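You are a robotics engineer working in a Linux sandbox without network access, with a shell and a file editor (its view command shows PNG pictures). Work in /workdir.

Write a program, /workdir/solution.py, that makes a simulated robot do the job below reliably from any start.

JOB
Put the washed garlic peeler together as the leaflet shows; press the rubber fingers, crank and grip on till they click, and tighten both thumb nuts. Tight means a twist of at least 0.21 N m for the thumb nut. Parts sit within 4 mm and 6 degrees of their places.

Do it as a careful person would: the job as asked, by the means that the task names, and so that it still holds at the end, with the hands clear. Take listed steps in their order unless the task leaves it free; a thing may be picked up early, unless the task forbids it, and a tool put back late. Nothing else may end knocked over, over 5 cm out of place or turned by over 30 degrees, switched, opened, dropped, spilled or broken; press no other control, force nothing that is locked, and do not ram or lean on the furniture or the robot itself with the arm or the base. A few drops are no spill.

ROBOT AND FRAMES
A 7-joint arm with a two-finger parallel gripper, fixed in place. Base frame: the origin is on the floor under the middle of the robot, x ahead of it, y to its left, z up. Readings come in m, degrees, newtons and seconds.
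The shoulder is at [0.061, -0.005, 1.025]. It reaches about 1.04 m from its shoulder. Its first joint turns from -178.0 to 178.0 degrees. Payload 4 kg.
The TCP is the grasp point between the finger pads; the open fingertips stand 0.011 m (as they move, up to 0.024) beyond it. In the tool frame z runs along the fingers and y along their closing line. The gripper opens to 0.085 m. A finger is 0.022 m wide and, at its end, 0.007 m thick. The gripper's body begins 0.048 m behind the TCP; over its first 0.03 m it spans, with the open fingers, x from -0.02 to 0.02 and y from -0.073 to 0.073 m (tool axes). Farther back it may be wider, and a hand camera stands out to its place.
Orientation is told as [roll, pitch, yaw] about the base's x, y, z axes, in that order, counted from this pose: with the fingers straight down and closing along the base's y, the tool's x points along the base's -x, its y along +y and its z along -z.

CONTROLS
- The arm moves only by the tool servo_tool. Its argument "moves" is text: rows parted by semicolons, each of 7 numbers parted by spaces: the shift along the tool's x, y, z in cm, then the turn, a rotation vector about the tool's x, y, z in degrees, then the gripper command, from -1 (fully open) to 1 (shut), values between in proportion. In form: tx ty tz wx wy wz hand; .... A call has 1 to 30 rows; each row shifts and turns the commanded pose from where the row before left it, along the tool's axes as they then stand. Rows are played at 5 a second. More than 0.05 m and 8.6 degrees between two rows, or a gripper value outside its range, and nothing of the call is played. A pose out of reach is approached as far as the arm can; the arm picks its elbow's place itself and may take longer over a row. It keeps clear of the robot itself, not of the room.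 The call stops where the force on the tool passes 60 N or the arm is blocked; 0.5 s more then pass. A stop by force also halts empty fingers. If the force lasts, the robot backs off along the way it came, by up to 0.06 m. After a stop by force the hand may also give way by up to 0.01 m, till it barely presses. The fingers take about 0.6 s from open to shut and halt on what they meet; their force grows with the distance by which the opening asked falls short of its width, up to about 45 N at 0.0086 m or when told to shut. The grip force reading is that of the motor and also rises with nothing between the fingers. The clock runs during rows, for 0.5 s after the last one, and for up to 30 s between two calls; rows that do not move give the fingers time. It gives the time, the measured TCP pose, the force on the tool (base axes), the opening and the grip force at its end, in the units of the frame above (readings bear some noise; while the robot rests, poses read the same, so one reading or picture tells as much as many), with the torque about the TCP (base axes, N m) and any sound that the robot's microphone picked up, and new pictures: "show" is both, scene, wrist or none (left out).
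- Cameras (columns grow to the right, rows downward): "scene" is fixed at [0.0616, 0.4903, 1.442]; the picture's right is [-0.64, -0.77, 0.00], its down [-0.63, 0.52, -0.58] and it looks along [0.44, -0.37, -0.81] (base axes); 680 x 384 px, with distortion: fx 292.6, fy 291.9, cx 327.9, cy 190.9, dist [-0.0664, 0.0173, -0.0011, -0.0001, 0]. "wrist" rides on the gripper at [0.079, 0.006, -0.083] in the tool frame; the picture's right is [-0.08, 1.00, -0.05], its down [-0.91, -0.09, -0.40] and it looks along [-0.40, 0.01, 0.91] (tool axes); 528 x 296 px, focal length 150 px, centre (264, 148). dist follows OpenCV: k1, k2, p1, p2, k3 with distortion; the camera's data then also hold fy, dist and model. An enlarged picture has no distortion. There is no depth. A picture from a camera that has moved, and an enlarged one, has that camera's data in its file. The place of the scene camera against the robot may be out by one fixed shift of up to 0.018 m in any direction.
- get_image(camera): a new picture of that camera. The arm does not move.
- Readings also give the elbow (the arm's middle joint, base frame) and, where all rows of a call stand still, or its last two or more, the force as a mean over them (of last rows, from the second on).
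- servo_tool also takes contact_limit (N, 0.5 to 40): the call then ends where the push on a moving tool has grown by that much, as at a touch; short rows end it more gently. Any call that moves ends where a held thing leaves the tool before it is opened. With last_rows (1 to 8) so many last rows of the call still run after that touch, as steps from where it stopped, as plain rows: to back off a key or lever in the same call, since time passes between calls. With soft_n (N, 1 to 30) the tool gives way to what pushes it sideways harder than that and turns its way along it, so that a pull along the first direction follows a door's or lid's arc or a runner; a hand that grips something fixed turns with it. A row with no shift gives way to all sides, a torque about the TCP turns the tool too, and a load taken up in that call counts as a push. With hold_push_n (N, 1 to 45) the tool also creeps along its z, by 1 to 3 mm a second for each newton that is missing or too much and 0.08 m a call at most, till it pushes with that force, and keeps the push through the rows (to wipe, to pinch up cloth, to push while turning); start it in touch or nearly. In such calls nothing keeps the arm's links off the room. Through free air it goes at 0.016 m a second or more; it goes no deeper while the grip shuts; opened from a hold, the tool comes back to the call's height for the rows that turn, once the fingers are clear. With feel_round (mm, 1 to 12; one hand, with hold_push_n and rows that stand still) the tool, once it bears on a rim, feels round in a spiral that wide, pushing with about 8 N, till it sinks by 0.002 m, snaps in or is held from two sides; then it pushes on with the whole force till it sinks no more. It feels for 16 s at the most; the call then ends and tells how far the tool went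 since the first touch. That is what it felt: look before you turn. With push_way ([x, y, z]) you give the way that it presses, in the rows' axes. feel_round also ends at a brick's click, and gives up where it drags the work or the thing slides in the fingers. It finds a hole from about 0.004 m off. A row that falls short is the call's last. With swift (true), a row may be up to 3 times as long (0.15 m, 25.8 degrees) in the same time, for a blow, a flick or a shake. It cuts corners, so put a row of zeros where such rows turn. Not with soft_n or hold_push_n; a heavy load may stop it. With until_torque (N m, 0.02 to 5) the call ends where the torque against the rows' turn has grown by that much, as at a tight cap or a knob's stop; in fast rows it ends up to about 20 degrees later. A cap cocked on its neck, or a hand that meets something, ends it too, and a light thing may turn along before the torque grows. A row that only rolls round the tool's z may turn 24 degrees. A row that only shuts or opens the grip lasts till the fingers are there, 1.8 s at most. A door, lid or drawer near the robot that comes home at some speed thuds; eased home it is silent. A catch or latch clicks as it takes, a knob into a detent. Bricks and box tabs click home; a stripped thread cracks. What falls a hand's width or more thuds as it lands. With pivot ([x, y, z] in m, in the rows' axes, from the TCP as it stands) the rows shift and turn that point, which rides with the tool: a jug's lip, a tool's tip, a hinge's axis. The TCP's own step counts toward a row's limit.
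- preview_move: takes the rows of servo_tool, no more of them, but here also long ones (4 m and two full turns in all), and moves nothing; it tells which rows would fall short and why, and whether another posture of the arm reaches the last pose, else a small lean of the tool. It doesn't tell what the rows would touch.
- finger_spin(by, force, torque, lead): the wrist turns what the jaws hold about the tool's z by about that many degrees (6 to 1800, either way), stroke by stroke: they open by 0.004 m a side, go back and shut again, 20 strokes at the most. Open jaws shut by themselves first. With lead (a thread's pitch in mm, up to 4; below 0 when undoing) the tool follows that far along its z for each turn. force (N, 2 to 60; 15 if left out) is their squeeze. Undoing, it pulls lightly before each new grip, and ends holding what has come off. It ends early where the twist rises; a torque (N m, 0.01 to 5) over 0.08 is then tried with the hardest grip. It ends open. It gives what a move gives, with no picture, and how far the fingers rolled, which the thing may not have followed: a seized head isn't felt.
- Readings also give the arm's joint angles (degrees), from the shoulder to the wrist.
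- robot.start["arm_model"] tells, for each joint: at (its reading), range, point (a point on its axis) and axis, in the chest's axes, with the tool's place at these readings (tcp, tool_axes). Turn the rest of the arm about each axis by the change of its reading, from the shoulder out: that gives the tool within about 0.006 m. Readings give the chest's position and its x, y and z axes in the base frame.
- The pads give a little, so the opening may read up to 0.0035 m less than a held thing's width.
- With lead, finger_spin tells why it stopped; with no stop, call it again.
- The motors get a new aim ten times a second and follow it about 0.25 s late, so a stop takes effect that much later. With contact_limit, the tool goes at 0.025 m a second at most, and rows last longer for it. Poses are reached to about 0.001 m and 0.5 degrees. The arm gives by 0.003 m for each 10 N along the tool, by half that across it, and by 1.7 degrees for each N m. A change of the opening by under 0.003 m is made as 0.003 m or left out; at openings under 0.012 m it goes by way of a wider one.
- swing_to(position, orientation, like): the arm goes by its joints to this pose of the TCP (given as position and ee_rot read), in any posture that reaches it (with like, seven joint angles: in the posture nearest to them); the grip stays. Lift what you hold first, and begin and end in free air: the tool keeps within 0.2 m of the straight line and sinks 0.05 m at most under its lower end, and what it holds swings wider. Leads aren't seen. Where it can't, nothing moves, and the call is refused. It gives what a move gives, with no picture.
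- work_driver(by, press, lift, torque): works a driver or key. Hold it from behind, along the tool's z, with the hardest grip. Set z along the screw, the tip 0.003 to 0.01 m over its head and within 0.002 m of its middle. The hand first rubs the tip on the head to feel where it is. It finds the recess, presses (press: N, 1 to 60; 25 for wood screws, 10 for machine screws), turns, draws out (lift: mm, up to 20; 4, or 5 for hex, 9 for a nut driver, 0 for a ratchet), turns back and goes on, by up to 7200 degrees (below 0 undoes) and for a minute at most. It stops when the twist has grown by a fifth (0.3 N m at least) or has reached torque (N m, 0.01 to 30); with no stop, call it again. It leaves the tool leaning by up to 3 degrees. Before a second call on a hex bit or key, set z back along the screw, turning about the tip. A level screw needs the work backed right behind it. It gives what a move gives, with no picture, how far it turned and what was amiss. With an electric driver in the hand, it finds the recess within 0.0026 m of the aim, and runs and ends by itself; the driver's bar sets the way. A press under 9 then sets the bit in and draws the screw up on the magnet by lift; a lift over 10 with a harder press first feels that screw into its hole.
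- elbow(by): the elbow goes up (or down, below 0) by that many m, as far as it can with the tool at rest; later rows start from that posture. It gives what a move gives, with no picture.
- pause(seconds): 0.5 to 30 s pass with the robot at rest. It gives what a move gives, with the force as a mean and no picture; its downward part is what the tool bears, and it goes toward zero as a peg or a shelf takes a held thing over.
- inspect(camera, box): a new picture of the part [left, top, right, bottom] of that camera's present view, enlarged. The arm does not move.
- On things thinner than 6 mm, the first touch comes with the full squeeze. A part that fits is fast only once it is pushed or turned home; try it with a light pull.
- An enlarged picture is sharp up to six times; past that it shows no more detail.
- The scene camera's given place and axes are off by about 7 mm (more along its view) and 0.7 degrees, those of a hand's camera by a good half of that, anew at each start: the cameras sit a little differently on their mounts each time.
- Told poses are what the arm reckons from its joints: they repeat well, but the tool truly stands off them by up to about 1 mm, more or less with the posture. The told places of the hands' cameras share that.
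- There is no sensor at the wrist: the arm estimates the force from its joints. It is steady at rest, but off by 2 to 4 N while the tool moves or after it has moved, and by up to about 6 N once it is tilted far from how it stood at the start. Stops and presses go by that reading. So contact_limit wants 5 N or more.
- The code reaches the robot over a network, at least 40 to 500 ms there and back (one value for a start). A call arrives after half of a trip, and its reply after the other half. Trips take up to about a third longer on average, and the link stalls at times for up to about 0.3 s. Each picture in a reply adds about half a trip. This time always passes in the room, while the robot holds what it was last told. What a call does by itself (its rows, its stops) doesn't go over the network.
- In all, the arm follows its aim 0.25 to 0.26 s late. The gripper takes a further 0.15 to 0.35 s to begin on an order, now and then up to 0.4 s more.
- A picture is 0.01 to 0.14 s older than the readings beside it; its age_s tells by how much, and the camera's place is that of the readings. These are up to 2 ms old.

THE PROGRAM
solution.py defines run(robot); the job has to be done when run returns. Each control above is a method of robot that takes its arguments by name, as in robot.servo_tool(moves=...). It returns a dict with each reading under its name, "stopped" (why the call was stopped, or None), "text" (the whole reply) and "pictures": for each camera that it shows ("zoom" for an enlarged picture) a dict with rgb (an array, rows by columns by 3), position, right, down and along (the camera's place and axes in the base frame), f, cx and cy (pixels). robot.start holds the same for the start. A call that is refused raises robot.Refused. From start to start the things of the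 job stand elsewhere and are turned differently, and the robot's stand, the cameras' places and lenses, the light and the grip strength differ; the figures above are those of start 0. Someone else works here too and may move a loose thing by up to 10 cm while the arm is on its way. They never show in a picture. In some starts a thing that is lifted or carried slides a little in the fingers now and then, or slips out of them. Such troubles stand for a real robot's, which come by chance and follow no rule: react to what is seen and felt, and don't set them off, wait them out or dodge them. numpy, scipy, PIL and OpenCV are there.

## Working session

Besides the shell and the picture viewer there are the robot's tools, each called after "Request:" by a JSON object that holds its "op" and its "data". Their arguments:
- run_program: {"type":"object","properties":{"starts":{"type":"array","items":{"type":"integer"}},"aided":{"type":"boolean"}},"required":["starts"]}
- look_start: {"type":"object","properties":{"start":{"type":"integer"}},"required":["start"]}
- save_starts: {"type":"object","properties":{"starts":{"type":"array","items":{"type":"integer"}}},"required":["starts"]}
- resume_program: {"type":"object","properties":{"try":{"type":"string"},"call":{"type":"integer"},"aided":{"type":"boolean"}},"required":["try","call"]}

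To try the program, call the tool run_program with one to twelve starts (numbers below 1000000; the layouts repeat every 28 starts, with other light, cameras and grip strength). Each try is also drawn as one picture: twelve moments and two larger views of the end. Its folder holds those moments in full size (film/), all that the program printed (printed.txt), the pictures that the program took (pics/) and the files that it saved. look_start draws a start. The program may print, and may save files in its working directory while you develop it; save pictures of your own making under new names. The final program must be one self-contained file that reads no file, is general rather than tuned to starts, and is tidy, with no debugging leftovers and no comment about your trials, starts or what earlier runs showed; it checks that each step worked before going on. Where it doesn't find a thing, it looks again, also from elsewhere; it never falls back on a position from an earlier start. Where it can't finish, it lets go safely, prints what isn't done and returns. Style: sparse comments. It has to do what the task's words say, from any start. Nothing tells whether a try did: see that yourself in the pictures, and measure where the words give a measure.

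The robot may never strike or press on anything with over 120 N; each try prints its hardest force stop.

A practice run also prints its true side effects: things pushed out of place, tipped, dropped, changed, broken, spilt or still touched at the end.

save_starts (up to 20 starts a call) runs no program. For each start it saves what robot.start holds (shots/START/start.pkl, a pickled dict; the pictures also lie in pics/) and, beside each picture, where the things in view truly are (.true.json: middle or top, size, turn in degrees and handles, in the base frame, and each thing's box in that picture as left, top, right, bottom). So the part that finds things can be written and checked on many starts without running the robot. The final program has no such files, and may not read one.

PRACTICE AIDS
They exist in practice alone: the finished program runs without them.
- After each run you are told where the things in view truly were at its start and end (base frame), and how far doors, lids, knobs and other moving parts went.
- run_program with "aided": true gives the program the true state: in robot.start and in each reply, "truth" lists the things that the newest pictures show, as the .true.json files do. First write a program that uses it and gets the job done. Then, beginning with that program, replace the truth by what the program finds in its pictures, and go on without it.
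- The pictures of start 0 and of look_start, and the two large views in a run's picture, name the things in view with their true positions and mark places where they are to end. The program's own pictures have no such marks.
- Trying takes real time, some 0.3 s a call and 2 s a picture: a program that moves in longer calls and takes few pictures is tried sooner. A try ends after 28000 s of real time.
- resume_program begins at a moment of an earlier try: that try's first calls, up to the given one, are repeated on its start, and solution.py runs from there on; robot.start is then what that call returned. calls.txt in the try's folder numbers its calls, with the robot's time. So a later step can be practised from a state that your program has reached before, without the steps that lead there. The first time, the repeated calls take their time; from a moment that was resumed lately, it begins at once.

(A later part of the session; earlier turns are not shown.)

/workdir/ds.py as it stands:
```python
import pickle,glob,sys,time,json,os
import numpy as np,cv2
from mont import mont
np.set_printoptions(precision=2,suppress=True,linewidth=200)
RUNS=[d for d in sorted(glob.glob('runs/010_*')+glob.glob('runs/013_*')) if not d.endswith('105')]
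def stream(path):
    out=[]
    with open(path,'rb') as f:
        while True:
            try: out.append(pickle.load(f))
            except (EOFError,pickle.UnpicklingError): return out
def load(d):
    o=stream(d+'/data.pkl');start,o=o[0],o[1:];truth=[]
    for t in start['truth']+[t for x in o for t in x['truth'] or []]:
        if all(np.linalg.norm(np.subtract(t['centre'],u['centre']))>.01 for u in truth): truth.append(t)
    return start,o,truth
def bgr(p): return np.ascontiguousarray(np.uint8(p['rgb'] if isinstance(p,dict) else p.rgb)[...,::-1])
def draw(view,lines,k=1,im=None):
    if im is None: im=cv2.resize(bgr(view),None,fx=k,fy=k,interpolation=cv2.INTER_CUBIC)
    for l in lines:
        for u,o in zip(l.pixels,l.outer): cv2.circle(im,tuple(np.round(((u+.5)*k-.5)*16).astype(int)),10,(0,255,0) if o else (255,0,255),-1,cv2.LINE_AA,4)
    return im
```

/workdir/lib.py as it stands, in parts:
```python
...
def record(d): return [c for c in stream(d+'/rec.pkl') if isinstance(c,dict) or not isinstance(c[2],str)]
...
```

Request:
{"op": "run_program", "data": {"starts": [233,234,235,236,237,238,239,240,241,242,243,244]}}

```text
start 233: the program ran to its end; ended at 1702 s after 729 calls; force stops 0; side effects: none; picture: runs/033_start233/film.png
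truly, at the start (base frame, m): peeler base middle [0.389, 0.356, 0.792], turned -55.0 degrees; skin pan middle [0.483, 0.128, 0.749], turned -51.0 degrees; thrust collar middle [0.181, 0.408, 0.744], turned 35.0 degrees; rotor middle [0.076, 0.559, 0.788], turned 21.0 degrees; peeler drum middle [0.63, 0.269, 0.773], turned 59.0 degrees; peeler lid middle [0.239, 0.536, 0.75], turned -28.0 degrees; brass bush middle [0.514, 0.272, 0.747], turned -103.0 degrees; feed stopper middle [0.554, 0.356, 0.75], turned 88.0 degrees; rubber finger middle [0.213, 0.649, 0.746], turned 6.0 degrees; rubber finger middle [0.206, 0.28, 0.746], turned -109.0 degrees; rubber finger middle [0.124, 0.666, 0.746], turned 127.0 degrees; rubber finger middle [0.395, 0.626, 0.746], turned -173.0 degrees; rubber finger middle [0.761, 0.292, 0.746], turned -146.0 degrees; rubber finger middle [0.299, 0.649, 0.746], turned -43.0 degrees; thumb nut middle [0.441, 0.489, 0.745], turned 51.0 degrees; thumb nut middle [0.154, 0.459, 0.745], turned 56.0 degrees
truly, at the end (base frame, m): peeler base middle [0.389, 0.356, 0.792], turned -55.0 degrees; skin pan middle [0.39, 0.356, 0.762], turned 40.0 degrees; rotor middle [0.389, 0.356, 0.823], turned 28.0 degrees; peeler drum middle [0.39, 0.356, 0.79], turned 89.0 degrees; peeler lid middle [0.389, 0.357, 0.836], turned -55.0 degrees; brass bush middle [0.39, 0.356, 0.833], turned -40.0 degrees; feed stopper middle [0.36, 0.336, 0.847], turned 102.0 degrees; thumb nut middle [0.345, 0.42, 0.837], turned 135.0 degrees; thumb nut middle [0.433, 0.293, 0.837], turned 123.0 degrees; crank middle [0.406, 0.333, 0.871], turned -53.0 degrees; crank grip middle [0.423, 0.312, 0.883], turned 60.0 degrees
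The peeler is together and both nuts are tight.

start 234: the program ran to its end; ended at 1915 s after 911 calls; force stops 0; side effects: none; picture: runs/033_start234/film.png
truly, at the start (base frame, m): peeler base middle [0.098, 0.496, 0.803], turned 3.0 degrees; skin pan middle [-0.146, 0.532, 0.76], turned 122.0 degrees; thrust collar middle [-0.331, 0.51, 0.755], turned -179.0 degrees; rotor middle [-0.154, 0.336, 0.799], turned -4.0 degrees; peeler drum middle [0.24, 0.675, 0.785], turned -171.0 degrees; peeler lid middle [0.303, 0.454, 0.761], turned 176.0 degrees; brass bush middle [0.154, 0.372, 0.758], turned 144.0 degrees; feed stopper middle [0.371, 0.579, 0.761], turned -174.0 degrees; rubber finger middle [0.07, 0.606, 0.757], turned 165.0 degrees; rubber finger middle [-0.317, 0.586, 0.757], turned -93.0 degrees; rubber finger middle [-0.279, 0.495, 0.757], turned 11.0 degrees; rubber finger middle [0.08, 0.374, 0.757], turned -5.0 degrees; rubber finger middle [0.04, 0.664, 0.757], turned -62.0 degrees; rubber finger middle [-0.047, 0.318, 0.757], turned -89.0 degrees; thumb nut middle [-0.094, 0.413, 0.756], turned -173.0 degrees; thumb nut middle [0.054, 0.316, 0.756], turned -65.0 degrees
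truly, at the end (base frame, m): peeler base middle [0.098, 0.496, 0.803], turned 3.0 degrees; skin pan middle [0.098, 0.496, 0.773], turned -133.0 degrees; peeler drum middle [0.097, 0.496, 0.801], turned -171.0 degrees; peeler lid middle [0.098, 0.496, 0.847], turned -177.0 degrees; brass bush middle [0.097, 0.496, 0.844], turned 160.0 degrees; feed stopper middle [0.096, 0.534, 0.858], turned -144.0 degrees; thumb nut middle [0.02, 0.492, 0.848], turned -113.0 degrees; thumb nut middle [0.176, 0.499, 0.848], turned 5.0 degrees; crank middle [0.069, 0.496, 0.882], turned -179.0 degrees; crank grip middle [0.042, 0.495, 0.894], turned 154.0 degrees
Trying again: the arm was stopped on its way: stopped in row 4: the arm was blocked (arm near the robot's body); the commanded pose is now the measured one
Trying again: the arm was stopped on its way: stopped in row 14: the held thing left the tool; the commanded pose is now the measured one
Trying again: the arm was stopped on its way: stopped in row 2: the arm was blocked (arm near the robot's body); the commanded pose is now the measured one
Trying again: the arm was stopped on its way: stopped in row 19: the held thing left the tool; the commanded pose is now the measured one
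Trying again: the arm was stopped on its way: stopped in row 9: the arm was blocked (arm near the robot's body); the commanded pose is now the measured one
Trying again: the arm was stopped on its way: stopped in row 6: the arm was blocked (arm near the robot's body); the commanded pose is now the measured one
The peeler is together and both nuts are tight.

start 235: the program ran to its end; ended at 1613 s after 703 calls; force stops 0; side effects: none; picture: runs/033_start235/film.png
truly, at the start (base frame, m): peeler base middle [0.514, -0.048, 0.794], turned -178.0 degrees; skin pan middle [0.503, 0.212, 0.749], turned 180.0 degrees; thrust collar middle [0.46, 0.086, 0.744], turned 24.0 degrees; rotor middle [0.315, 0.193, 0.79], turned -124.0 degrees; peeler drum middle [0.532, -0.213, 0.775], turned -97.0 degrees; peeler lid middle [0.353, -0.329, 0.75], turned 36.0 degrees; brass bush middle [0.411, -0.192, 0.747], turned 91.0 degrees; feed stopper middle [0.574, -0.313, 0.75], turned -103.0 degrees; rubber finger middle [0.31, -0.099, 0.746], turned 82.0 degrees; rubber finger middle [0.439, 0.313, 0.746], turned 155.0 degrees; rubber finger middle [0.326, -0.033, 0.746], turned -40.0 degrees; rubber finger middle [0.651, 0.246, 0.746], turned -116.0 degrees; rubber finger middle [0.564, 0.08, 0.746], turned -92.0 degrees; rubber finger middle [0.283, 0.012, 0.746], turned 33.0 degrees; thumb nut middle [0.379, -0.133, 0.745], turned 20.0 degrees; thumb nut middle [0.371, 0.327, 0.745], turned 85.0 degrees
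truly, at the end (base frame, m): peeler base middle [0.514, -0.048, 0.794], turned -178.0 degrees; skin pan middle [0.514, -0.048, 0.763], turned 134.0 degrees; rotor middle [0.515, -0.048, 0.827], turned 50.0 degrees; peeler drum middle [0.515, -0.047, 0.792], turned -52.0 degrees; peeler lid middle [0.514, -0.048, 0.84], turned 2.0 degrees; brass bush middle [0.515, -0.048, 0.837], turned 28.0 degrees; feed stopper middle [0.516, -0.087, 0.851], turned -73.0 degrees; thumb nut middle [0.595, -0.045, 0.841], turned 180.0 degrees; thumb nut middle [0.433, -0.05, 0.841], turned 163.0 degrees; crank middle [0.545, -0.047, 0.877], turned 1.0 degrees; crank grip middle [0.573, -0.047, 0.889], turned 175.0 degrees
Trying again: the nut isn't where it was seen
The peeler is together and both nuts are tight.

start 236: the program ran to its end; ended at 1298 s after 680 calls; force stops 0; side effects: none; picture: runs/033_start236/film.png
truly, at the start (base frame, m): peeler base middle [0.472, 0.296, 0.804], turned -42.0 degrees; skin pan middle [0.386, 0.462, 0.76], turned -22.0 degrees; thrust collar middle [0.777, 0.19, 0.755], turned -99.0 degrees; rotor middle [0.211, 0.313, 0.8], turned -55.0 degrees; peeler drum middle [0.615, 0.363, 0.785], turned 64.0 degrees; peeler lid middle [0.55, 0.0, 0.761], turned -22.0 degrees; brass bush middle [0.402, 0.171, 0.758], turned 115.0 degrees; feed stopper middle [0.365, 0.643, 0.761], turned -37.0 degrees; rubber finger middle [0.283, 0.175, 0.757], turned -164.0 degrees; rubber finger middle [0.308, 0.253, 0.757], turned 62.0 degrees; rubber finger middle [0.238, 0.49, 0.757], turned 0.0 degrees; rubber finger middle [0.291, 0.535, 0.757], turned -4.0 degrees; rubber finger middle [0.721, -0.079, 0.757], turned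 46.0 degrees; rubber finger middle [0.37, 0.227, 0.757], turned 41.0 degrees; thumb nut middle [0.487, 0.557, 0.756], turned 161.0 degrees; thumb nut middle [0.075, 0.445, 0.756], turned 124.0 degrees
truly, at the end (base frame, m): peeler base middle [0.472, 0.296, 0.804], turned -42.0 degrees; skin pan middle [0.472, 0.296, 0.773], turned 68.0 degrees; rotor middle [0.471, 0.296, 0.836], turned -61.0 degrees; peeler drum middle [0.473, 0.296, 0.802], turned 48.0 degrees; peeler lid middle [0.472, 0.296, 0.849], turned 138.0 degrees; brass bush middle [0.472, 0.297, 0.846], turned 56.0 degrees; feed stopper middle [0.498, 0.325, 0.86], turned -6.0 degrees; thumb nut middle [0.412, 0.349, 0.85], turned 26.0 degrees; thumb nut middle [0.531, 0.243, 0.85], turned -45.0 degrees; crank middle [0.45, 0.316, 0.885], turned 137.0 degrees; crank grip middle [0.43, 0.335, 0.898], turned -75.0 degrees
The peeler is together and both nuts are tight.

start 237: the program ran to its end; ended at 1601 s after 748 calls; force stops 0; side effects: none; picture: runs/033_start237/film.png
truly, at the start (base frame, m): peeler base middle [0.484, 0.379, 0.801], turned -124.0 degrees; skin pan middle [0.611, 0.034, 0.756], turned 163.0 degrees; thrust collar middle [0.321, 0.347, 0.751], turned -168.0 degrees; rotor middle [0.694, 0.34, 0.797], turned 87.0 degrees; peeler drum middle [0.193, 0.449, 0.782], turned 156.0 degrees; peeler lid middle [0.358, 0.552, 0.757], turned 83.0 degrees; brass bush middle [0.291, 0.671, 0.753], turned 166.0 degrees; feed stopper middle [0.105, 0.639, 0.757], turned 105.0 degrees; rubber finger middle [0.334, 0.28, 0.752], turned -32.0 degrees; rubber finger middle [0.423, 0.207, 0.752], turned -158.0 degrees; rubber finger middle [0.31,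 0.774, 0.752], turned -118.0 degrees; rubber finger middle [0.192, 0.614, 0.752], turned 68.0 degrees; rubber finger middle [0.317, 0.237, 0.752], turned 126.0 degrees; rubber finger middle [0.818, 0.27, 0.752], turned -7.0 degrees; thumb nut middle [0.176, 0.58, 0.752], turned -115.0 degrees; thumb nut middle [0.555, 0.214, 0.752], turned -97.0 degrees
truly, at the end (base frame, m): peeler base middle [0.484, 0.379, 0.801], turned -124.0 degrees; skin pan middle [0.484, 0.38, 0.769], turned -106.0 degrees; rotor middle [0.484, 0.379, 0.835], turned 86.0 degrees; peeler drum middle [0.485, 0.38, 0.799], turned 81.0 degrees; peeler lid middle [0.484, 0.379, 0.848], turned 56.0 degrees; brass bush middle [0.485, 0.38, 0.845], turned -165.0 degrees; feed stopper middle [0.517, 0.357, 0.86], turned 44.0 degrees; thumb nut middle [0.438, 0.311, 0.849], turned -179.0 degrees; thumb nut middle [0.531, 0.448, 0.849], turned -121.0 degrees; crank middle [0.501, 0.403, 0.886], turned 55.0 degrees; crank grip middle [0.518, 0.427, 0.899], turned -39.0 degrees
The peeler is together and both nuts are tight.

start 238: the program ran to its end; ended at 1807 s after 830 calls; force stops 0; side effects: none; picture: runs/033_start238/film.png
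truly, at the start (base frame, m): peeler base middle [0.519, 0.324, 0.795], turned -23.0 degrees; skin pan middle [0.35, 0.579, 0.75], turned 41.0 degrees; thrust collar middle [0.604, 0.428, 0.745], turned 43.0 degrees; rotor middle [0.252, 0.38, 0.79], turned 10.0 degrees; peeler drum middle [0.727, 0.258, 0.775], turned 144.0 degrees; peeler lid middle [0.573, 0.06, 0.751], turned -73.0 degrees; brass bush middle [0.195, 0.512, 0.748], turned -16.0 degrees; feed stopper middle [0.675, 0.403, 0.751], turned 55.0 degrees; rubber finger middle [0.479, 0.167, 0.747], turned 76.0 degrees; rubber finger middle [0.304, 0.706, 0.747], turned -120.0 degrees; rubber finger middle [0.251, 0.527, 0.747], turned -129.0 degrees; rubber finger middle [0.46, 0.498, 0.747], turned 68.0 degrees; rubber finger middle [0.377, 0.351, 0.747], turned 57.0 degrees; rubber finger middle [0.354, 0.281, 0.747], turned -179.0 degrees; thumb nut middle [0.444, 0.23, 0.746], turned -107.0 degrees; thumb nut middle [0.411, 0.434, 0.746], turned -31.0 degrees
truly, at the end (base frame, m): peeler base middle [0.519, 0.324, 0.795], turned -23.0 degrees; skin pan middle [0.519, 0.325, 0.763], turned 44.0 degrees; rotor middle [0.52, 0.324, 0.827], turned 11.0 degrees; peeler drum middle [0.518, 0.325, 0.792], turned -142.0 degrees; peeler lid middle [0.519, 0.325, 0.84], turned -23.0 degrees; brass bush middle [0.52, 0.324, 0.837], turned 31.0 degrees; feed stopper middle [0.505, 0.29, 0.851], turned -20.0 degrees; thumb nut middle [0.445, 0.356, 0.841], turned -105.0 degrees; thumb nut middle [0.592, 0.293, 0.841], turned 95.0 degrees; crank middle [0.547, 0.313, 0.876], turned -22.0 degrees; crank grip middle [0.573, 0.303, 0.888], turned 84.0 degrees
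Trying again: the arm was stopped on its way: stopped in row 4: the held thing left the tool; the commanded pose is now the measured one
Trying again: the arm was stopped on its way: stopped in row 1: the held thing left the tool; the commanded pose is now the measured one
Trying again: the crank isn't where it was seen
The peeler is together and both nuts are tight.

start 239: the program ran to its end; ended at 1450 s after 726 calls; force stops 0; side effects: none; picture: runs/033_start239/film.png
truly, at the start (base frame, m): peeler base middle [0.426, 0.31, 0.796], turned -102.0 degrees; skin pan middle [0.355, 0.067, 0.75], turned -136.0 degrees; thrust collar middle [0.344, 0.504, 0.745], turned 0.0 degrees; rotor middle [0.316, 0.651, 0.792], turned -177.0 degrees; peeler drum middle [0.563, 0.072, 0.776], turned -160.0 degrees; peeler lid middle [0.485, 0.555, 0.751], turned 151.0 degrees; brass bush middle [0.241, 0.348, 0.747], turned 131.0 degrees; feed stopper middle [0.457, 0.076, 0.751], turned -102.0 degrees; rubber finger middle [0.6, 0.389, 0.747], turned -40.0 degrees; rubber finger middle [0.31, 0.305, 0.747], turned -164.0 degrees; rubber finger middle [0.569, 0.306, 0.747], turned 6.0 degrees; rubber finger middle [0.579, 0.442, 0.747], turned 74.0 degrees; rubber finger middle [0.343, 0.422, 0.747], turned 131.0 degrees; rubber finger middle [0.625, 0.671, 0.747], turned -86.0 degrees; thumb nut middle [0.25, 0.169, 0.746], turned -178.0 degrees; thumb nut middle [0.647, 0.459, 0.746], turned -58.0 degrees
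truly, at the end (base frame, m): peeler base middle [0.426, 0.31, 0.796], turned -102.0 degrees; skin pan middle [0.426, 0.31, 0.764], turned -150.0 degrees; rotor middle [0.427, 0.311, 0.83], turned 177.0 degrees; peeler drum middle [0.427, 0.31, 0.794], turned -175.0 degrees; peeler lid middle [0.427, 0.31, 0.843], turned 78.0 degrees; brass bush middle [0.427, 0.311, 0.84], turned 55.0 degrees; feed stopper middle [0.466, 0.302, 0.855], turned -147.0 degrees; thumb nut middle [0.408, 0.228, 0.844], turned -103.0 degrees; thumb nut middle [0.444, 0.391, 0.844], turned 105.0 degrees; crank middle [0.434, 0.34, 0.881], turned 76.0 degrees; crank grip middle [0.442, 0.369, 0.894], turned -133.0 degrees
The peeler is together and both nuts are tight.

start 240: the program ran to its end; ended at 1619 s after 689 calls; force stops 0; side effects: none; picture: runs/033_start240/film.png
truly, at the start (base frame, m): peeler base middle [0.473, 0.257, 0.801], turned -60.0 degrees; skin pan middle [0.561, -0.011, 0.757], turned -38.0 degrees; thrust collar middle [0.342, 0.219, 0.752], turned -12.0 degrees; rotor middle [0.71, 0.256, 0.797], turned -9.0 degrees; peeler drum middle [0.233, 0.387, 0.782], turned -47.0 degrees; peeler lid middle [0.464, 0.543, 0.757], turned 24.0 degrees; brass bush middle [0.384, 0.389, 0.754], turned 48.0 degrees; feed stopper middle [0.823, 0.178, 0.757], turned 44.0 degrees; rubber finger middle [0.408, 0.096, 0.753], turned 5.0 degrees; rubber finger middle [0.596, 0.302, 0.753], turned -122.0 degrees; rubber finger middle [0.349, 0.488, 0.753], turned 158.0 degrees; rubber finger middle [0.571, 0.375, 0.753], turned 63.0 degrees; rubber finger middle [0.26, 0.626, 0.753], turned 96.0 degrees; rubber finger middle [0.204, 0.493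, 0.753], turned -177.0 degrees; thumb nut middle [0.643, 0.39, 0.753], turned -61.0 degrees; thumb nut middle [0.312, 0.258, 0.753], turned -72.0 degrees
truly, at the end (base frame, m): peeler base middle [0.473, 0.257, 0.801], turned -60.0 degrees; skin pan middle [0.473, 0.257, 0.77], turned -23.0 degrees; peeler drum middle [0.474, 0.257, 0.799], turned -77.0 degrees; peeler lid middle [0.474, 0.257, 0.846], turned 120.0 degrees; brass bush middle [0.473, 0.258, 0.843], turned -58.0 degrees; feed stopper middle [0.507, 0.276, 0.858], turned 135.0 degrees; thumb nut middle [0.434, 0.327, 0.847], turned 84.0 degrees; thumb nut middle [0.513, 0.187, 0.847], turned 34.0 degrees; crank middle [0.46, 0.283, 0.883], turned 118.0 degrees; crank grip middle [0.447, 0.308, 0.896], turned -90.0 degrees
The peeler is together and both nuts are tight.

start 241: the program ran to its end; ended at 1709 s after 727 calls; force stops 0; side effects: none; picture: runs/033_start241/film.png
truly, at the start (base frame, m): peeler base middle [0.442, -0.113, 0.793], turned -110.0 degrees; skin pan middle [0.681, 0.196, 0.748], turned 175.0 degrees; thrust collar middle [0.476, 0.126, 0.744], turned -104.0 degrees; rotor middle [0.361, 0.078, 0.789], turned -179.0 degrees; peeler drum middle [0.541, -0.337, 0.774], turned 51.0 degrees; peeler lid middle [0.355, -0.416, 0.749], turned -124.0 degrees; brass bush middle [0.609, 0.096, 0.746], turned 59.0 degrees; feed stopper middle [0.577, 0.331, 0.749], turned 107.0 degrees; rubber finger middle [0.56, -0.128, 0.745], turned -21.0 degrees; rubber finger middle [0.399, 0.325, 0.745], turned -33.0 degrees; rubber finger middle [0.286, -0.069, 0.745], turned 167.0 degrees; rubber finger middle [0.609, -0.156, 0.745], turned 78.0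 degrees; rubber finger middle [0.3, -0.189, 0.745], turned -3.0 degrees; rubber finger middle [0.298, -0.281, 0.745], turned 15.0 degrees; thumb nut middle [0.447, 0.289, 0.745], turned -52.0 degrees; thumb nut middle [0.642, -0.109, 0.745], turned -15.0 degrees
truly, at the end (base frame, m): peeler base middle [0.442, -0.113, 0.793], turned -110.0 degrees; skin pan middle [0.442, -0.112, 0.762], turned 100.0 degrees; rotor middle [0.442, -0.113, 0.826], turned -174.0 degrees; peeler drum middle [0.443, -0.112, 0.791], turned 50.0 degrees; peeler lid middle [0.443, -0.112, 0.839], turned -110.0 degrees; brass bush middle [0.443, -0.113, 0.836], turned 49.0 degrees; feed stopper middle [0.407, -0.099, 0.85], turned 107.0 degrees; rubber finger middle [0.421, -0.083, 0.793], turned -71.0 degrees; thumb nut middle [0.415, -0.188, 0.84], turned 87.0 degrees; thumb nut middle [0.47, -0.037, 0.84], turned 132.0 degrees; crank middle [0.433, -0.141, 0.875], turned -110.0 degrees; crank grip middle [0.423, -0.167, 0.888], turned 89.0 degrees
The peeler is together and both nuts are tight.

start 242: the program ran to its end; ended at 1276 s after 689 calls; force stops 0; side effects: none; picture: runs/033_start242/film.png
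truly, at the start (base frame, m): peeler base middle [0.613, -0.057, 0.801], turned -175.0 degrees; skin pan middle [0.556, 0.18, 0.754], turned -1.0 degrees; thrust collar middle [0.354, 0.016, 0.749], turned -99.0 degrees; rotor middle [0.323, 0.301, 0.796], turned -94.0 degrees; peeler drum middle [0.569, -0.247, 0.781], turned 84.0 degrees; peeler lid middle [0.351, -0.381, 0.755], turned 88.0 degrees; brass bush middle [0.683, 0.17, 0.752], turned 116.0 degrees; feed stopper middle [0.67, 0.124, 0.755], turned -27.0 degrees; rubber finger middle [0.442, 0.051, 0.751], turned -10.0 degrees; rubber finger middle [0.387, 0.042, 0.751], turned 15.0 degrees; rubber finger middle [0.592, -0.423, 0.751], turned -17.0 degrees; rubber finger middle [0.538, 0.373, 0.751], turned -15.0 degrees; rubber finger middle [0.431, 0.169, 0.751], turned -79.0 degrees; rubber finger middle [0.804, -0.457, 0.751], turned -72.0 degrees; thumb nut middle [0.455, -0.282, 0.75], turned 57.0 degrees; thumb nut middle [0.351, -0.197, 0.75], turned 128.0 degrees
truly, at the end (base frame, m): peeler base middle [0.614, -0.056, 0.801], turned -175.0 degrees; skin pan middle [0.613, -0.057, 0.768], turned -31.0 degrees; rotor middle [0.614, -0.056, 0.834], turned -107.0 degrees; peeler drum middle [0.613, -0.057, 0.798], turned 98.0 degrees; peeler lid middle [0.613, -0.056, 0.848], turned 5.0 degrees; brass bush middle [0.614, -0.056, 0.844], turned -2.0 degrees; feed stopper middle [0.616, -0.096, 0.86], turned -57.0 degrees; rubber finger middle [0.602, -0.093, 0.8], turned 152.0 degrees; thumb nut middle [0.697, -0.049, 0.849], turned 29.0 degrees; thumb nut middle [0.531, -0.064, 0.849], turned 94.0 degrees; crank middle [0.644, -0.054, 0.886], turned 5.0 degrees; crank grip middle [0.672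, -0.051, 0.899], turned 171.0 degrees
Trying again: the jaws didn't get the finger
The peeler is together and both nuts are tight.

start 243: the program ran to its end; ended at 1302 s after 696 calls; force stops 0; side effects: none; picture: runs/033_start243/film.png
truly, at the start (base frame, m): peeler base middle [0.492, -0.035, 0.791], turned -74.0 degrees; skin pan middle [0.482, -0.438, 0.747], turned -7.0 degrees; thrust collar middle [0.559, 0.407, 0.742], turned -93.0 degrees; rotor middle [0.45, -0.272, 0.787], turned 150.0 degrees; peeler drum middle [0.395, 0.218, 0.772], turned -30.0 degrees; peeler lid middle [0.559, 0.164, 0.748], turned 53.0 degrees; brass bush middle [0.701, 0.17, 0.744], turned 134.0 degrees; feed stopper middle [0.549, 0.305, 0.748], turned -27.0 degrees; rubber finger middle [0.754, -0.469, 0.744], turned -178.0 degrees; rubber finger middle [0.312, 0.021, 0.744], turned 130.0 degrees; rubber finger middle [0.569, -0.202, 0.744], turned 118.0 degrees; rubber finger middle [0.621, 0.026, 0.744], turned 6.0 degrees; rubber finger middle [0.618, -0.11, 0.744], turned 44.0 degrees; rubber finger middle [0.654, 0.263, 0.744], turned 36.0 degrees; thumb nut middle [0.647, -0.225, 0.743], turned 160.0 degrees; thumb nut middle [0.66, -0.357, 0.743], turned 151.0 degrees
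truly, at the end (base frame, m): peeler base middle [0.493, -0.035, 0.791], turned -74.0 degrees; skin pan middle [0.492, -0.035, 0.76], turned 68.0 degrees; rotor middle [0.493, -0.035, 0.823], turned 133.0 degrees; peeler drum middle [0.493, -0.036, 0.789], turned -149.0 degrees; peeler lid middle [0.493, -0.035, 0.836], turned 106.0 degrees; brass bush middle [0.493, -0.034, 0.833], turned 164.0 degrees; feed stopper middle [0.53, -0.025, 0.847], turned 3.0 degrees; rubber finger middle [0.458, -0.044, 0.791], turned -162.0 degrees; rubber finger middle [0.468, -0.009, 0.79], turned -39.0 degrees; thumb nut middle [0.471, 0.042, 0.837], turned -17.0 degrees; thumb nut middle [0.514, -0.112, 0.837], turned -61.0 degrees; crank middle [0.486, -0.007, 0.872], turned 104.0 degrees; crank grip middle [0.48, 0.02, 0.885], turned -151.0 degrees
Trying again: the arm was stopped on its way: stopped in row 5: the held thing left the tool; the commanded pose is now the measured one
Trying again: the finger isn't where it was seen
Trying again: the arm was stopped on its way: stopped in row 10: the held thing left the tool; the commanded pose is now the measured one
The peeler is together and both nuts are tight.

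start 244: the program ran to its end; ended at 1420 s after 765 calls; force stops 0; side effects: none; picture: runs/033_start244/film.png
truly, at the start (base frame, m): peeler base middle [0.481, 0.287, 0.794], turned -97.0 degrees; skin pan middle [0.502, 0.522, 0.749], turned 80.0 degrees; thrust collar middle [0.376, 0.674, 0.745], turned 80.0 degrees; rotor middle [0.498, 0.697, 0.79], turned -19.0 degrees; peeler drum middle [0.587, 0.097, 0.775], turned 146.0 degrees; peeler lid middle [0.382, 0.02, 0.75], turned -91.0 degrees; brass bush middle [0.297, 0.399, 0.747], turned 15.0 degrees; feed stopper middle [0.292, 0.5, 0.75], turned 151.0 degrees; rubber finger middle [0.593, 0.372, 0.746], turned -101.0 degrees; rubber finger middle [0.351, 0.222, 0.746], turned 127.0 degrees; rubber finger middle [0.341, 0.449, 0.746], turned 37.0 degrees; rubber finger middle [0.731, -0.105, 0.746], turned -10.0 degrees; rubber finger middle [0.345, 0.368, 0.746], turned 53.0 degrees; thumb nut middle [0.73, 0.043, 0.746], turned 14.0 degrees; thumb nut middle [0.573, 0.585, 0.746], turned -96.0 degrees; crank middle [0.569, -0.041, 0.748], turned 47.0 degrees
truly, at the end (base frame, m): peeler base middle [0.481, 0.287, 0.794], turned -98.0 degrees; skin pan middle [0.481, 0.286, 0.763], turned 123.0 degrees; rotor middle [0.481, 0.286, 0.827], turned -7.0 degrees; peeler drum middle [0.482, 0.286, 0.792], turned -168.0 degrees; peeler lid middle [0.481, 0.287, 0.84], turned -98.0 degrees; brass bush middle [0.481, 0.286, 0.837], turned 2.0 degrees; feed stopper middle [0.444, 0.292, 0.851], turned 121.0 degrees; rubber finger middle [0.459, 0.258, 0.793], turned -129.0 degrees; thumb nut middle [0.47, 0.206, 0.841], turned -20.0 degrees; thumb nut middle [0.492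, 0.367, 0.841], turned -90.0 degrees; crank middle [0.478, 0.257, 0.877], turned -95.0 degrees; crank grip middle [0.476, 0.229, 0.889], turned -114.0 degrees
The peeler is together and both nuts are tight.
```

```bash
cd /workdir && grep -n -B6 -A4 "blocked" runs/033_start234/log.txt | cut -c1-260 | head -120; cat jj.py
```

```text
32-  89  145.7 p033 check_hold collar* change [0. 0. 0.] [0. 0. 0.] score 0.99 w 20.0
33-  91  150.5 p033 lower err [-0.1  0.2  1.6] [ 0.   0.1 -0.1] F [-1.6 -1.6  2.9]
34-  94  153.1 p034 glance True [-0.3  0.1 -0. ] [-0.  0. -0.] score 0.91
35-  94  153.1 p034 mount collar cpu 11 ======
36-  96  159.3 p034    > elbow {'by': 0.4} z958.5 F [-0.8, 0.2, -1.8] w24.8 out of reach, approached as far as the arm can: row 1
37-  97  159.3 p035 grasp cost 0.3 att [  0.   0.   0. -93.] w11 r0.40
38:  98  161.2 p035    > servo_tool {} z949.1 F [-0.3, -1.2, 0.1] w24.8 stops so far: 1 | stopped in row 4: the arm was blocked (arm near the robot's body)
39-  99  162.3 p035    > elbow {'by': 0.4} z948.9 F [-0.1, -1.1, 0.0] w24.8 out of reach, approached as far as the arm can: row 1 | stops so far: 1
40: 100  163.6 p035 TROUBLE the arm was stopped on its way: stopped in row 4: the arm was blocked (arm near the robot's body); the commanded pose is now the measured one
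41- 103  167.6 p035    > elbow {'by': 0.4} z959.4 F [-1.5, -0.3, -1.2] w24.8 out of reach, approached as far as the arm can: row 1 | stops so far: 1
42- 106  171.7 p036    > elbow {'by': 0.4} z958.6 F [-2.1, 0.6, -0.7] w24.8 out of reach, approached as far as the arm can: row 1 | stops so far: 1
43- 109  175.0 p037    > elbow {'by': 0.4} z957.6 F [-2.1, -0.2, -0.5] w24.8 out of reach, approached as far as the arm can: row 1 | stops so far: 1
44- 112  177.6 p038    > elbow {'by': 0.4} z959.0 F [-1.3, -0.1, 0.4] w24.8 out of reach, approached as far as the arm can: row 1 | stops so far: 1
--
125- 286  493.3 p081 grasp cost 9.0 att [0. 0. 0. 4.] w15 r0.59
126- 289  497.5 p082 examine finger[ 64 589 757] tilt90 s0.94
127- 293  502.7 p083 check_hold finger change [-0.5  0.2  0.2] [-0.   0.6  0. ] score 0.84 w 12.8
128- 294  504.3 p083 fetch finger tool err [ 0.1 -0.2 -0.4] [0.  0.4 0. ] width 12.8/14.9 j [ 84  53 -11  72  10  56  -3]
129- 297  508.9 p084 check_hold finger* change [0. 0. 0.] [0. 0. 0.] score 1.09 w 12.8
130- 301  514.7 p084 set_down finger[-63 586 760] tilt90 s0.00 att [  1.   0.   0. -81.] j [105  52   8  69  -8  60 -76]
131: 306  522.2 p086    > servo_tool {} z958.9 F [-0.3, 0.8, -1.3] w21.2 stops so far: 2 | stopped in row 2: the arm was blocked (arm near the robot's body)
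132: 307  523.4 p086 TROUBLE the arm was stopped on its way: stopped in row 2: the arm was blocked (arm near the robot's body); the commanded pose is now the measured one
133- 310  526.3 p087 grasp cost 4.3 att [-28.  10.   0.  70.] w15 r0.34
134- 312  532.0 p087    > elbow {'by': 0.4} z809.5 F [-2.0, -0.7, -1.3] w29.2 out of reach, approached as far as the arm can: row 1 | stops so far: 2
135- 314  533.2 p088 examine finger[-47 318 757] tilt90 s0.96
136- 318  538.2 p089 check_hold finger change [ 0.1  0.1 -0. ] [-0.  -0.1 -0. ] score 0.62 w 12.8
--
224- 510  876.8 p131 check_hold finger* change [0. 0. 0.] [0. 0. 0.] score 0.82 w 12.8
225- 514  882.8 p131 set_down finger[-138  496  763] tilt0 s0.00 att [ 42.  17.   0. -68.] j [ 97  66  13  56 -42  96 -36]
226- 514  882.8 p131 grasp cost 5.9 att [ 0.  0.  0. 23.] w15 r0.53
227- 517  889.4 p132 examine finger[-138  495  764] tilt0 s0.98
228- 521  894.6 p133 check_hold finger change [-0.6  0.2  0.1] [-0.  -0.9 -0. ] score 0.68 w 12.4
229- 522  896.2 p133 fetch finger tool err [ 0.1  0.4 -0.1] [0.1 0.1 0.1] width 12.4/14.9 j [111  45  -1  86   0  48  23]
230: 523  899.2 p133    > servo_tool {} z900.4 F [-1.6, -0.7, 0.0] w12.4 stops so far: 3 | stopped in row 9: the arm was blocked (arm near the robot's body)
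231: 524  901.4 p133 TROUBLE the arm was stopped on its way: stopped in row 9: the arm was blocked (arm near the robot's body); the commanded pose is now the measured one
232: 526  904.6 p133    > servo_tool {} z938.9 F [-0.1, -0.1, -1.0] w12.4 stops so far: 4 | stopped in row 6: the arm was blocked (arm near the robot's body)
233: 527  906.4 p133 TROUBLE the arm was stopped on its way: stopped in row 6: the arm was blocked (arm near the robot's body); the commanded pose is now the measured one
234- 530  912.7 p133    > servo_tool {'contact_limit': 8} z783.0 F [0.2, -1.1, 0.7] w12.4 stops so far: 4 | stopped in row 10: touch
235- 531  914.3 p133    > servo_tool {'contact_limit': 8} z783.0 F [-0.3, -0.6, 1.0] w12.4 stops so far: 4 | stopped in row 4: touch
236- 531  914.3 p133 lower err [-0.7  0.2 15.1] [0. 0. 0.] F [-0.3 -0.6  1. ]
237- 533  916.9 p133 lay_aside at [-152.9  480.8  748.9]
from lib import *
for a in sys.argv[2:]:
    r,ns=a.split(':');d=glob.glob('runs/%s_start%s'%(sys.argv[1],r))[0];rec=record(d);arm=Arm(Fake(rec));x,y=map(int,ns.split('-'))
    for n in range(x,y+1):
        c=rec[n]
        if c[0] in('inspect','get_image'): continue
        st=arm.read(c[2]);p=arm.pose
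        print(r,n,c[0][:5],c[1].get('moves','').count(';')+1,'b%.0f r%.2f z%.2f'%(arm.bearing(p.p),norm((p.p-arm.shoulder)[:2]),p.p[2]-arm.shoulder[2]),arm.attitude(p).round().astype(int)[[0,1,3]],np.round(arm.joints).astype(int),'X'*bool(st))
```

```bash
cd /workdir && export OMP_NUM_THREADS=1 && python jj.py 033 234:92-112 234:300-314 234:514-533; python - <<'E'
from lib import *
rec=record('runs/033_start234')
for n in (96,98,306,523,526):
    print(n, rec[n][2]['text'][:900]); print()
print(rec[0]['arm_model'] if isinstance(rec[0],dict) else '')
E
grep -c blocked runs/0{26,29,31,32,33}_*/log.txt | grep -v ":0"
```

```text
234 92 servo 1 b86 r0.50 z-0.23 [  0   0 -61] [ 78  43 -11  94  10  44 -69] 
234 93 servo 2 b86 r0.50 z-0.19 [  0   0 -61] [ 78  40 -12  93   9  48 -68] 
234 95 servo 17 b123 r0.40 z-0.07 [0 0 0] [ 82  28 -59 102  27  65 -27] 
234 96 elbow 1 b123 r0.40 z-0.07 [0 0 0] [ 82  28 -59 102  27  65 -27] X
234 98 servo 14 b123 r0.40 z-0.08 [  0   0 -13] [ 84  28 -54 103  25  63 -38] X
234 99 elbow 1 b123 r0.40 z-0.08 [  0   0 -13] [ 84  28 -54 103  25  63 -38] X
234 100 servo 3 b123 r0.40 z-0.07 [0 0 0] [ 82  28 -58 102  26  65 -26] 
234 101 servo 3 b123 r0.40 z-0.02 [0 0 0] [ 78  27 -65  96  25  74 -25] 
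234 102 servo 3 b123 r0.40 z-0.07 [0 0 0] [ 81  30 -62 101  29  66 -29] 
234 103 elbow 1 b123 r0.40 z-0.07 [0 0 0] [ 82  29 -59 101  27  66 -27] X
234 105 servo 6 b98 r0.41 z-0.07 [0 0 0] [ 61  27 -52 100  23  64 -23] 
234 106 elbow 1 b98 r0.41 z-0.07 [0 0 0] [ 74  22 -32 100  12  61 -12] X
234 108 servo 5 b118 r0.44 z-0.07 [0 0 0] [ 90  29 -42  94  21  66 -20] 
234 109 elbow 1 b118 r0.44 z-0.07 [0 0 0] [ 90  29 -42  94  21  66 -20] X
234 111 servo 2 b118 r0.44 z-0.07 [0 0 0] [ 89  29 -43  94  21  66 -19] 
234 112 elbow 1 b118 r0.44 z-0.07 [0 0 0] [ 89  29 -43  94  21  66 -19] X
234 300 servo 1 b101 r0.60 z-0.25 [  1   0 -81] [105  55   8  70  -9  56 -75] 
234 301 servo 2 b101 r0.60 z-0.21 [  1   0 -81] [105  52   8  69  -8  60 -76] 
234 302 servo 13 b85 r0.59 z-0.07 [  0 -18   0] [80 31 -9 85  7 47 -5] 
234 304 servo 7 b102 r0.44 z-0.07 [  0 -18   0] [ 87  13 -17 113   7  36  -7] 
234 306 servo 7 b102 r0.44 z-0.07 [  0 -18   0] [ 87  13 -18 113   7  36  -7] X
234 307 servo 2 b102 r0.44 z-0.07 [  0 -18   0] [ 87  13 -18 113   7  36  -7] 
234 308 servo 3 b102 r0.44 z-0.02 [  0 -18   0] [ 85   9 -19 108   5  46  -4] 
234 309 servo 4 b109 r0.33 z-0.07 [0 0 0] [ 75  13 -40 112  10  58 -11] 
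234 311 servo 12 b111 r0.34 z-0.22 [-28  10  70] [104  48 -41 111  52  71   4] 
234 312 elbow 1 b111 r0.34 z-0.22 [-28  10  70] [110  44 -32 111  46  66   9] X
234 313 servo 2 b111 r0.34 z-0.22 [-28  10  70] [110  45 -32 111  47  65   9] 
234 514 servo 3 b110 r0.54 z-0.20 [ 42  17 -68] [ 97  66  13  56 -42  96 -36] 
234 515 servo 16 b112 r0.53 z-0.20 [ 0  0 23] [114  43   5  85  -5  52  28] 
234 516 servo 2 b112 r0.53 z-0.21 [ 0  0 23] [113  44   3  86  -2  50  25] 
234 518 servo 1 b112 r0.53 z-0.22 [ 0  0 23] [113  45   2  86  -2  49  25] 
234 519 servo 8 b112 r0.53 z-0.24 [ 0  0 23] [111  47   0  87   0  46  23] 
234 520 servo 1 b112 r0.53 z-0.24 [ 0  0 23] [111  47   0  87   0  46  23] 
234 522 servo 2 b112 r0.53 z-0.22 [ 0  0 23] [111  45  -1  86   0  48  23] 
234 523 servo 27 b106 r0.52 z-0.12 [  0   0 -11] [102  36  -7  84   5  60 -15] X
234 524 servo 7 b112 r0.53 z-0.14 [ 0  0 23] [101  40 -18  81  13  61  13] 
234 525 servo 3 b112 r0.53 z-0.09 [ 0  0 24] [101  37 -19  77  12  68  15] 
234 526 servo 25 b108 r0.52 z-0.09 [0 0 1] [100  35 -13  80   8  67  -5] X
234 527 servo 5 b112 r0.53 z-0.09 [ 0  0 23] [101  37 -20  76  13  69  14] 
234 528 servo 3 b112 r0.53 z-0.03 [ 0  0 23] [101  35 -20  71  12  76  15] 
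234 529 servo 6 b114 r0.53 z-0.21 [0 0 0] [107  44 -12  88  11  49  -9] 
234 530 servo 13 b114 r0.53 z-0.24 [0 0 0] [107  47 -12  88  12  46 -10] X
234 531 servo 8 b114 r0.53 z-0.24 [0 0 0] [107  47 -12  88  12  46 -10] X
234 532 servo 1 b114 r0.53 z-0.24 [0 0 0] [107  47 -12  88  12  46 -10] 
234 533 servo 2 b114 r0.53 z-0.20 [0 0 0] [106  44 -13  87  11  51  -9] 
96 time: 159.3
position: [-0.1536, 0.3348, 0.9585]
ee_rot: [0.2, 0.3, -57.2]
force: [-0.8, 0.2, -1.8]
wrist_torque: [-0.04, 0.1, 0.1]
grip_width: 0.0248
grasp_force: 0.1
joint angles: [82.0, 28.3, -58.8, 101.8, 26.9, 64.9, -26.7]
elbow: [0.096, 0.1918, 1.3978]
out of reach, approached as far as the arm can: row 1
chest position: [-0.0, -0.0002, 1.0247]
chest axes: [[1.0, 0.0, 0.0], [0.0, 1.0, 0.0], [0.0, 0.0, 1.0]]

98 time: 161.2
position: [-0.154, 0.3356, 0.9491]
ee_rot: [0.0, 0.2, -70.3]
force: [-0.3, -1.2, 0.1]
wrist_torque: [0.16, -0.03, 0.1]
grip_width: 0.0248
grasp_force: 0.1
joint angles: [84.5, 27.6, -54.2, 102.6, 25.1, 62.6, -37.8]
elbow: [0.0861, 0.1881, 1.4]
joints allow a turn about the tool's z of: [0.0, -260.0]
chest position: [-0.0, -0.0002, 1.0247]
chest axes: [[1.0, 0.0, 0.0], [0.0, 1.0, 0.0], [0.0, 0.0, 1.0]]
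stops so far: 1
stopped in row 4: the arm was blocked (arm near the robot's body); the commanded pose is now the measured one

306 time: 522.2
position: [-0.0306, 0.4292, 0.9589]
ee_rot: [-0.1, 18.1, -78.3]
force: [-0.3, 0.8, -1.3]
wrist_torque: [-0.08, -0.03, 0.14]
grip_width: 0.0212
grasp_force: 0.0
joint angles: [87.1, 13.0, -17.5, 113.2, 7.3, 36.5, -7.0]
elbow: [0.07, 0.0921, 1.435]
joints allow a turn about the tool's z of: [20.0, -240.0]
chest position: [-0.0, -0.0002, 1.0247]
chest axes: [[1.0, 0.0, 0.0], [0.0, 1.0, 0.0], [0.0, 0.0, 1.0]]
stops so far: 2
stopped in row 2: the arm was blocked (arm near the robot's body); the commanded pose is now the measured one

523 time: 899.2
position: [-0.0859, 0.4946, 0.9004]
ee_rot: [0.1, -0.2, -84.7]
force: [-1.6, -0.7, 0.0]
wrist_torque: [0.25, -0.09, 0.15]
grip_width: 0.0124
grasp_force: 43.9
joint angles: [101.9, 35.9, -7.3, 84.2, 5.0, 60.4, -15.0]
elbow: [0.0151, 0.242, 1.3659]
joints allow a turn about the tool's z of: [0.0, -230.0]
chest position: [-0.0, -0.0002, 1.0247]
chest axes: [[1.0, 0.0, 0.0], [0.0, 1.0, 0.0], [0.0, 0.0, 1.0]]
stops so far: 3
stopped in row 9: the arm was blocked (arm near the robot's body); the commanded pose is now the measured one

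526 time: 904.6
position: [-0.1032, 0.4955, 0.9389]
ee_rot: [-0.1, 0.0, -71.1]
force: [-0.1, -0.1, -1.0]
wrist_torque: [0.1, 0.12, 0.09]
grip_width: 0.0124
grasp_force: 43.8
joint angles: [100.5, 34.7, -12.9, 79.5, 7.9, 66.8, -5.4]
elbow: [0.022, 0.235, 1.3721]
joints allow a turn about the tool's z of: [0.0, -220.0]
chest position: [-0.0, -0.0002, 1.0247]
chest axes: [[1.0, 0.0, 0.0], [0.0, 1.0, 0.0], [0.0, 0.0, 1.0]]
stops so far: 4
stopped in row 6: the arm was blocked (arm near the robot's body); the commanded pose is now the measured one

{'at': [90.59, 27.82, -45.1, 78.68, 19.54, 81.38, 44.74], 'range': [[-175.0, 175.0], [-126.0, 126.0], [-175.0, 175.0], [2.0, 145.0], [-175.0, 175.0], [-117.0, 117.0], [-175.0, 175.0]], 'point': [[0.06, 0.0, -0.1284], [0.0654, 0.0001, 0.0], [0.0707, 0.0983, 0.1861], [0.0653, 0.1924, 0.3742], [-0.0855, 0.3335, 0.3452], [-0.1599, 0.4072, 0.3294], [-0.1601, 0.4071, 0.1619]], 'axis': [[0.0, 0.0, 1.0], [-0.9999, -0.0103, 0.0], [0.0048, -0.4666, -0.8845], [-0.6994, -0.6337, 0.3305], [0.7018, -0.6965, 0.1495], [-0.7044, -0.7098, -0.0001], [0.0002, -0.0004, 1.0]], 'slides': [False, False, False, False, False, False, False], 'tcp': [-0.1601, 0.4072, 0.0199], 'tool_axes': [[-1.0, 0.0008, 0.0002], [0.0008, 1.0, 0.0004], [-0.0002, 0.0004, -1.0]]}
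runs/032_start227/log.txt:4
runs/033_start234/log.txt:8
```

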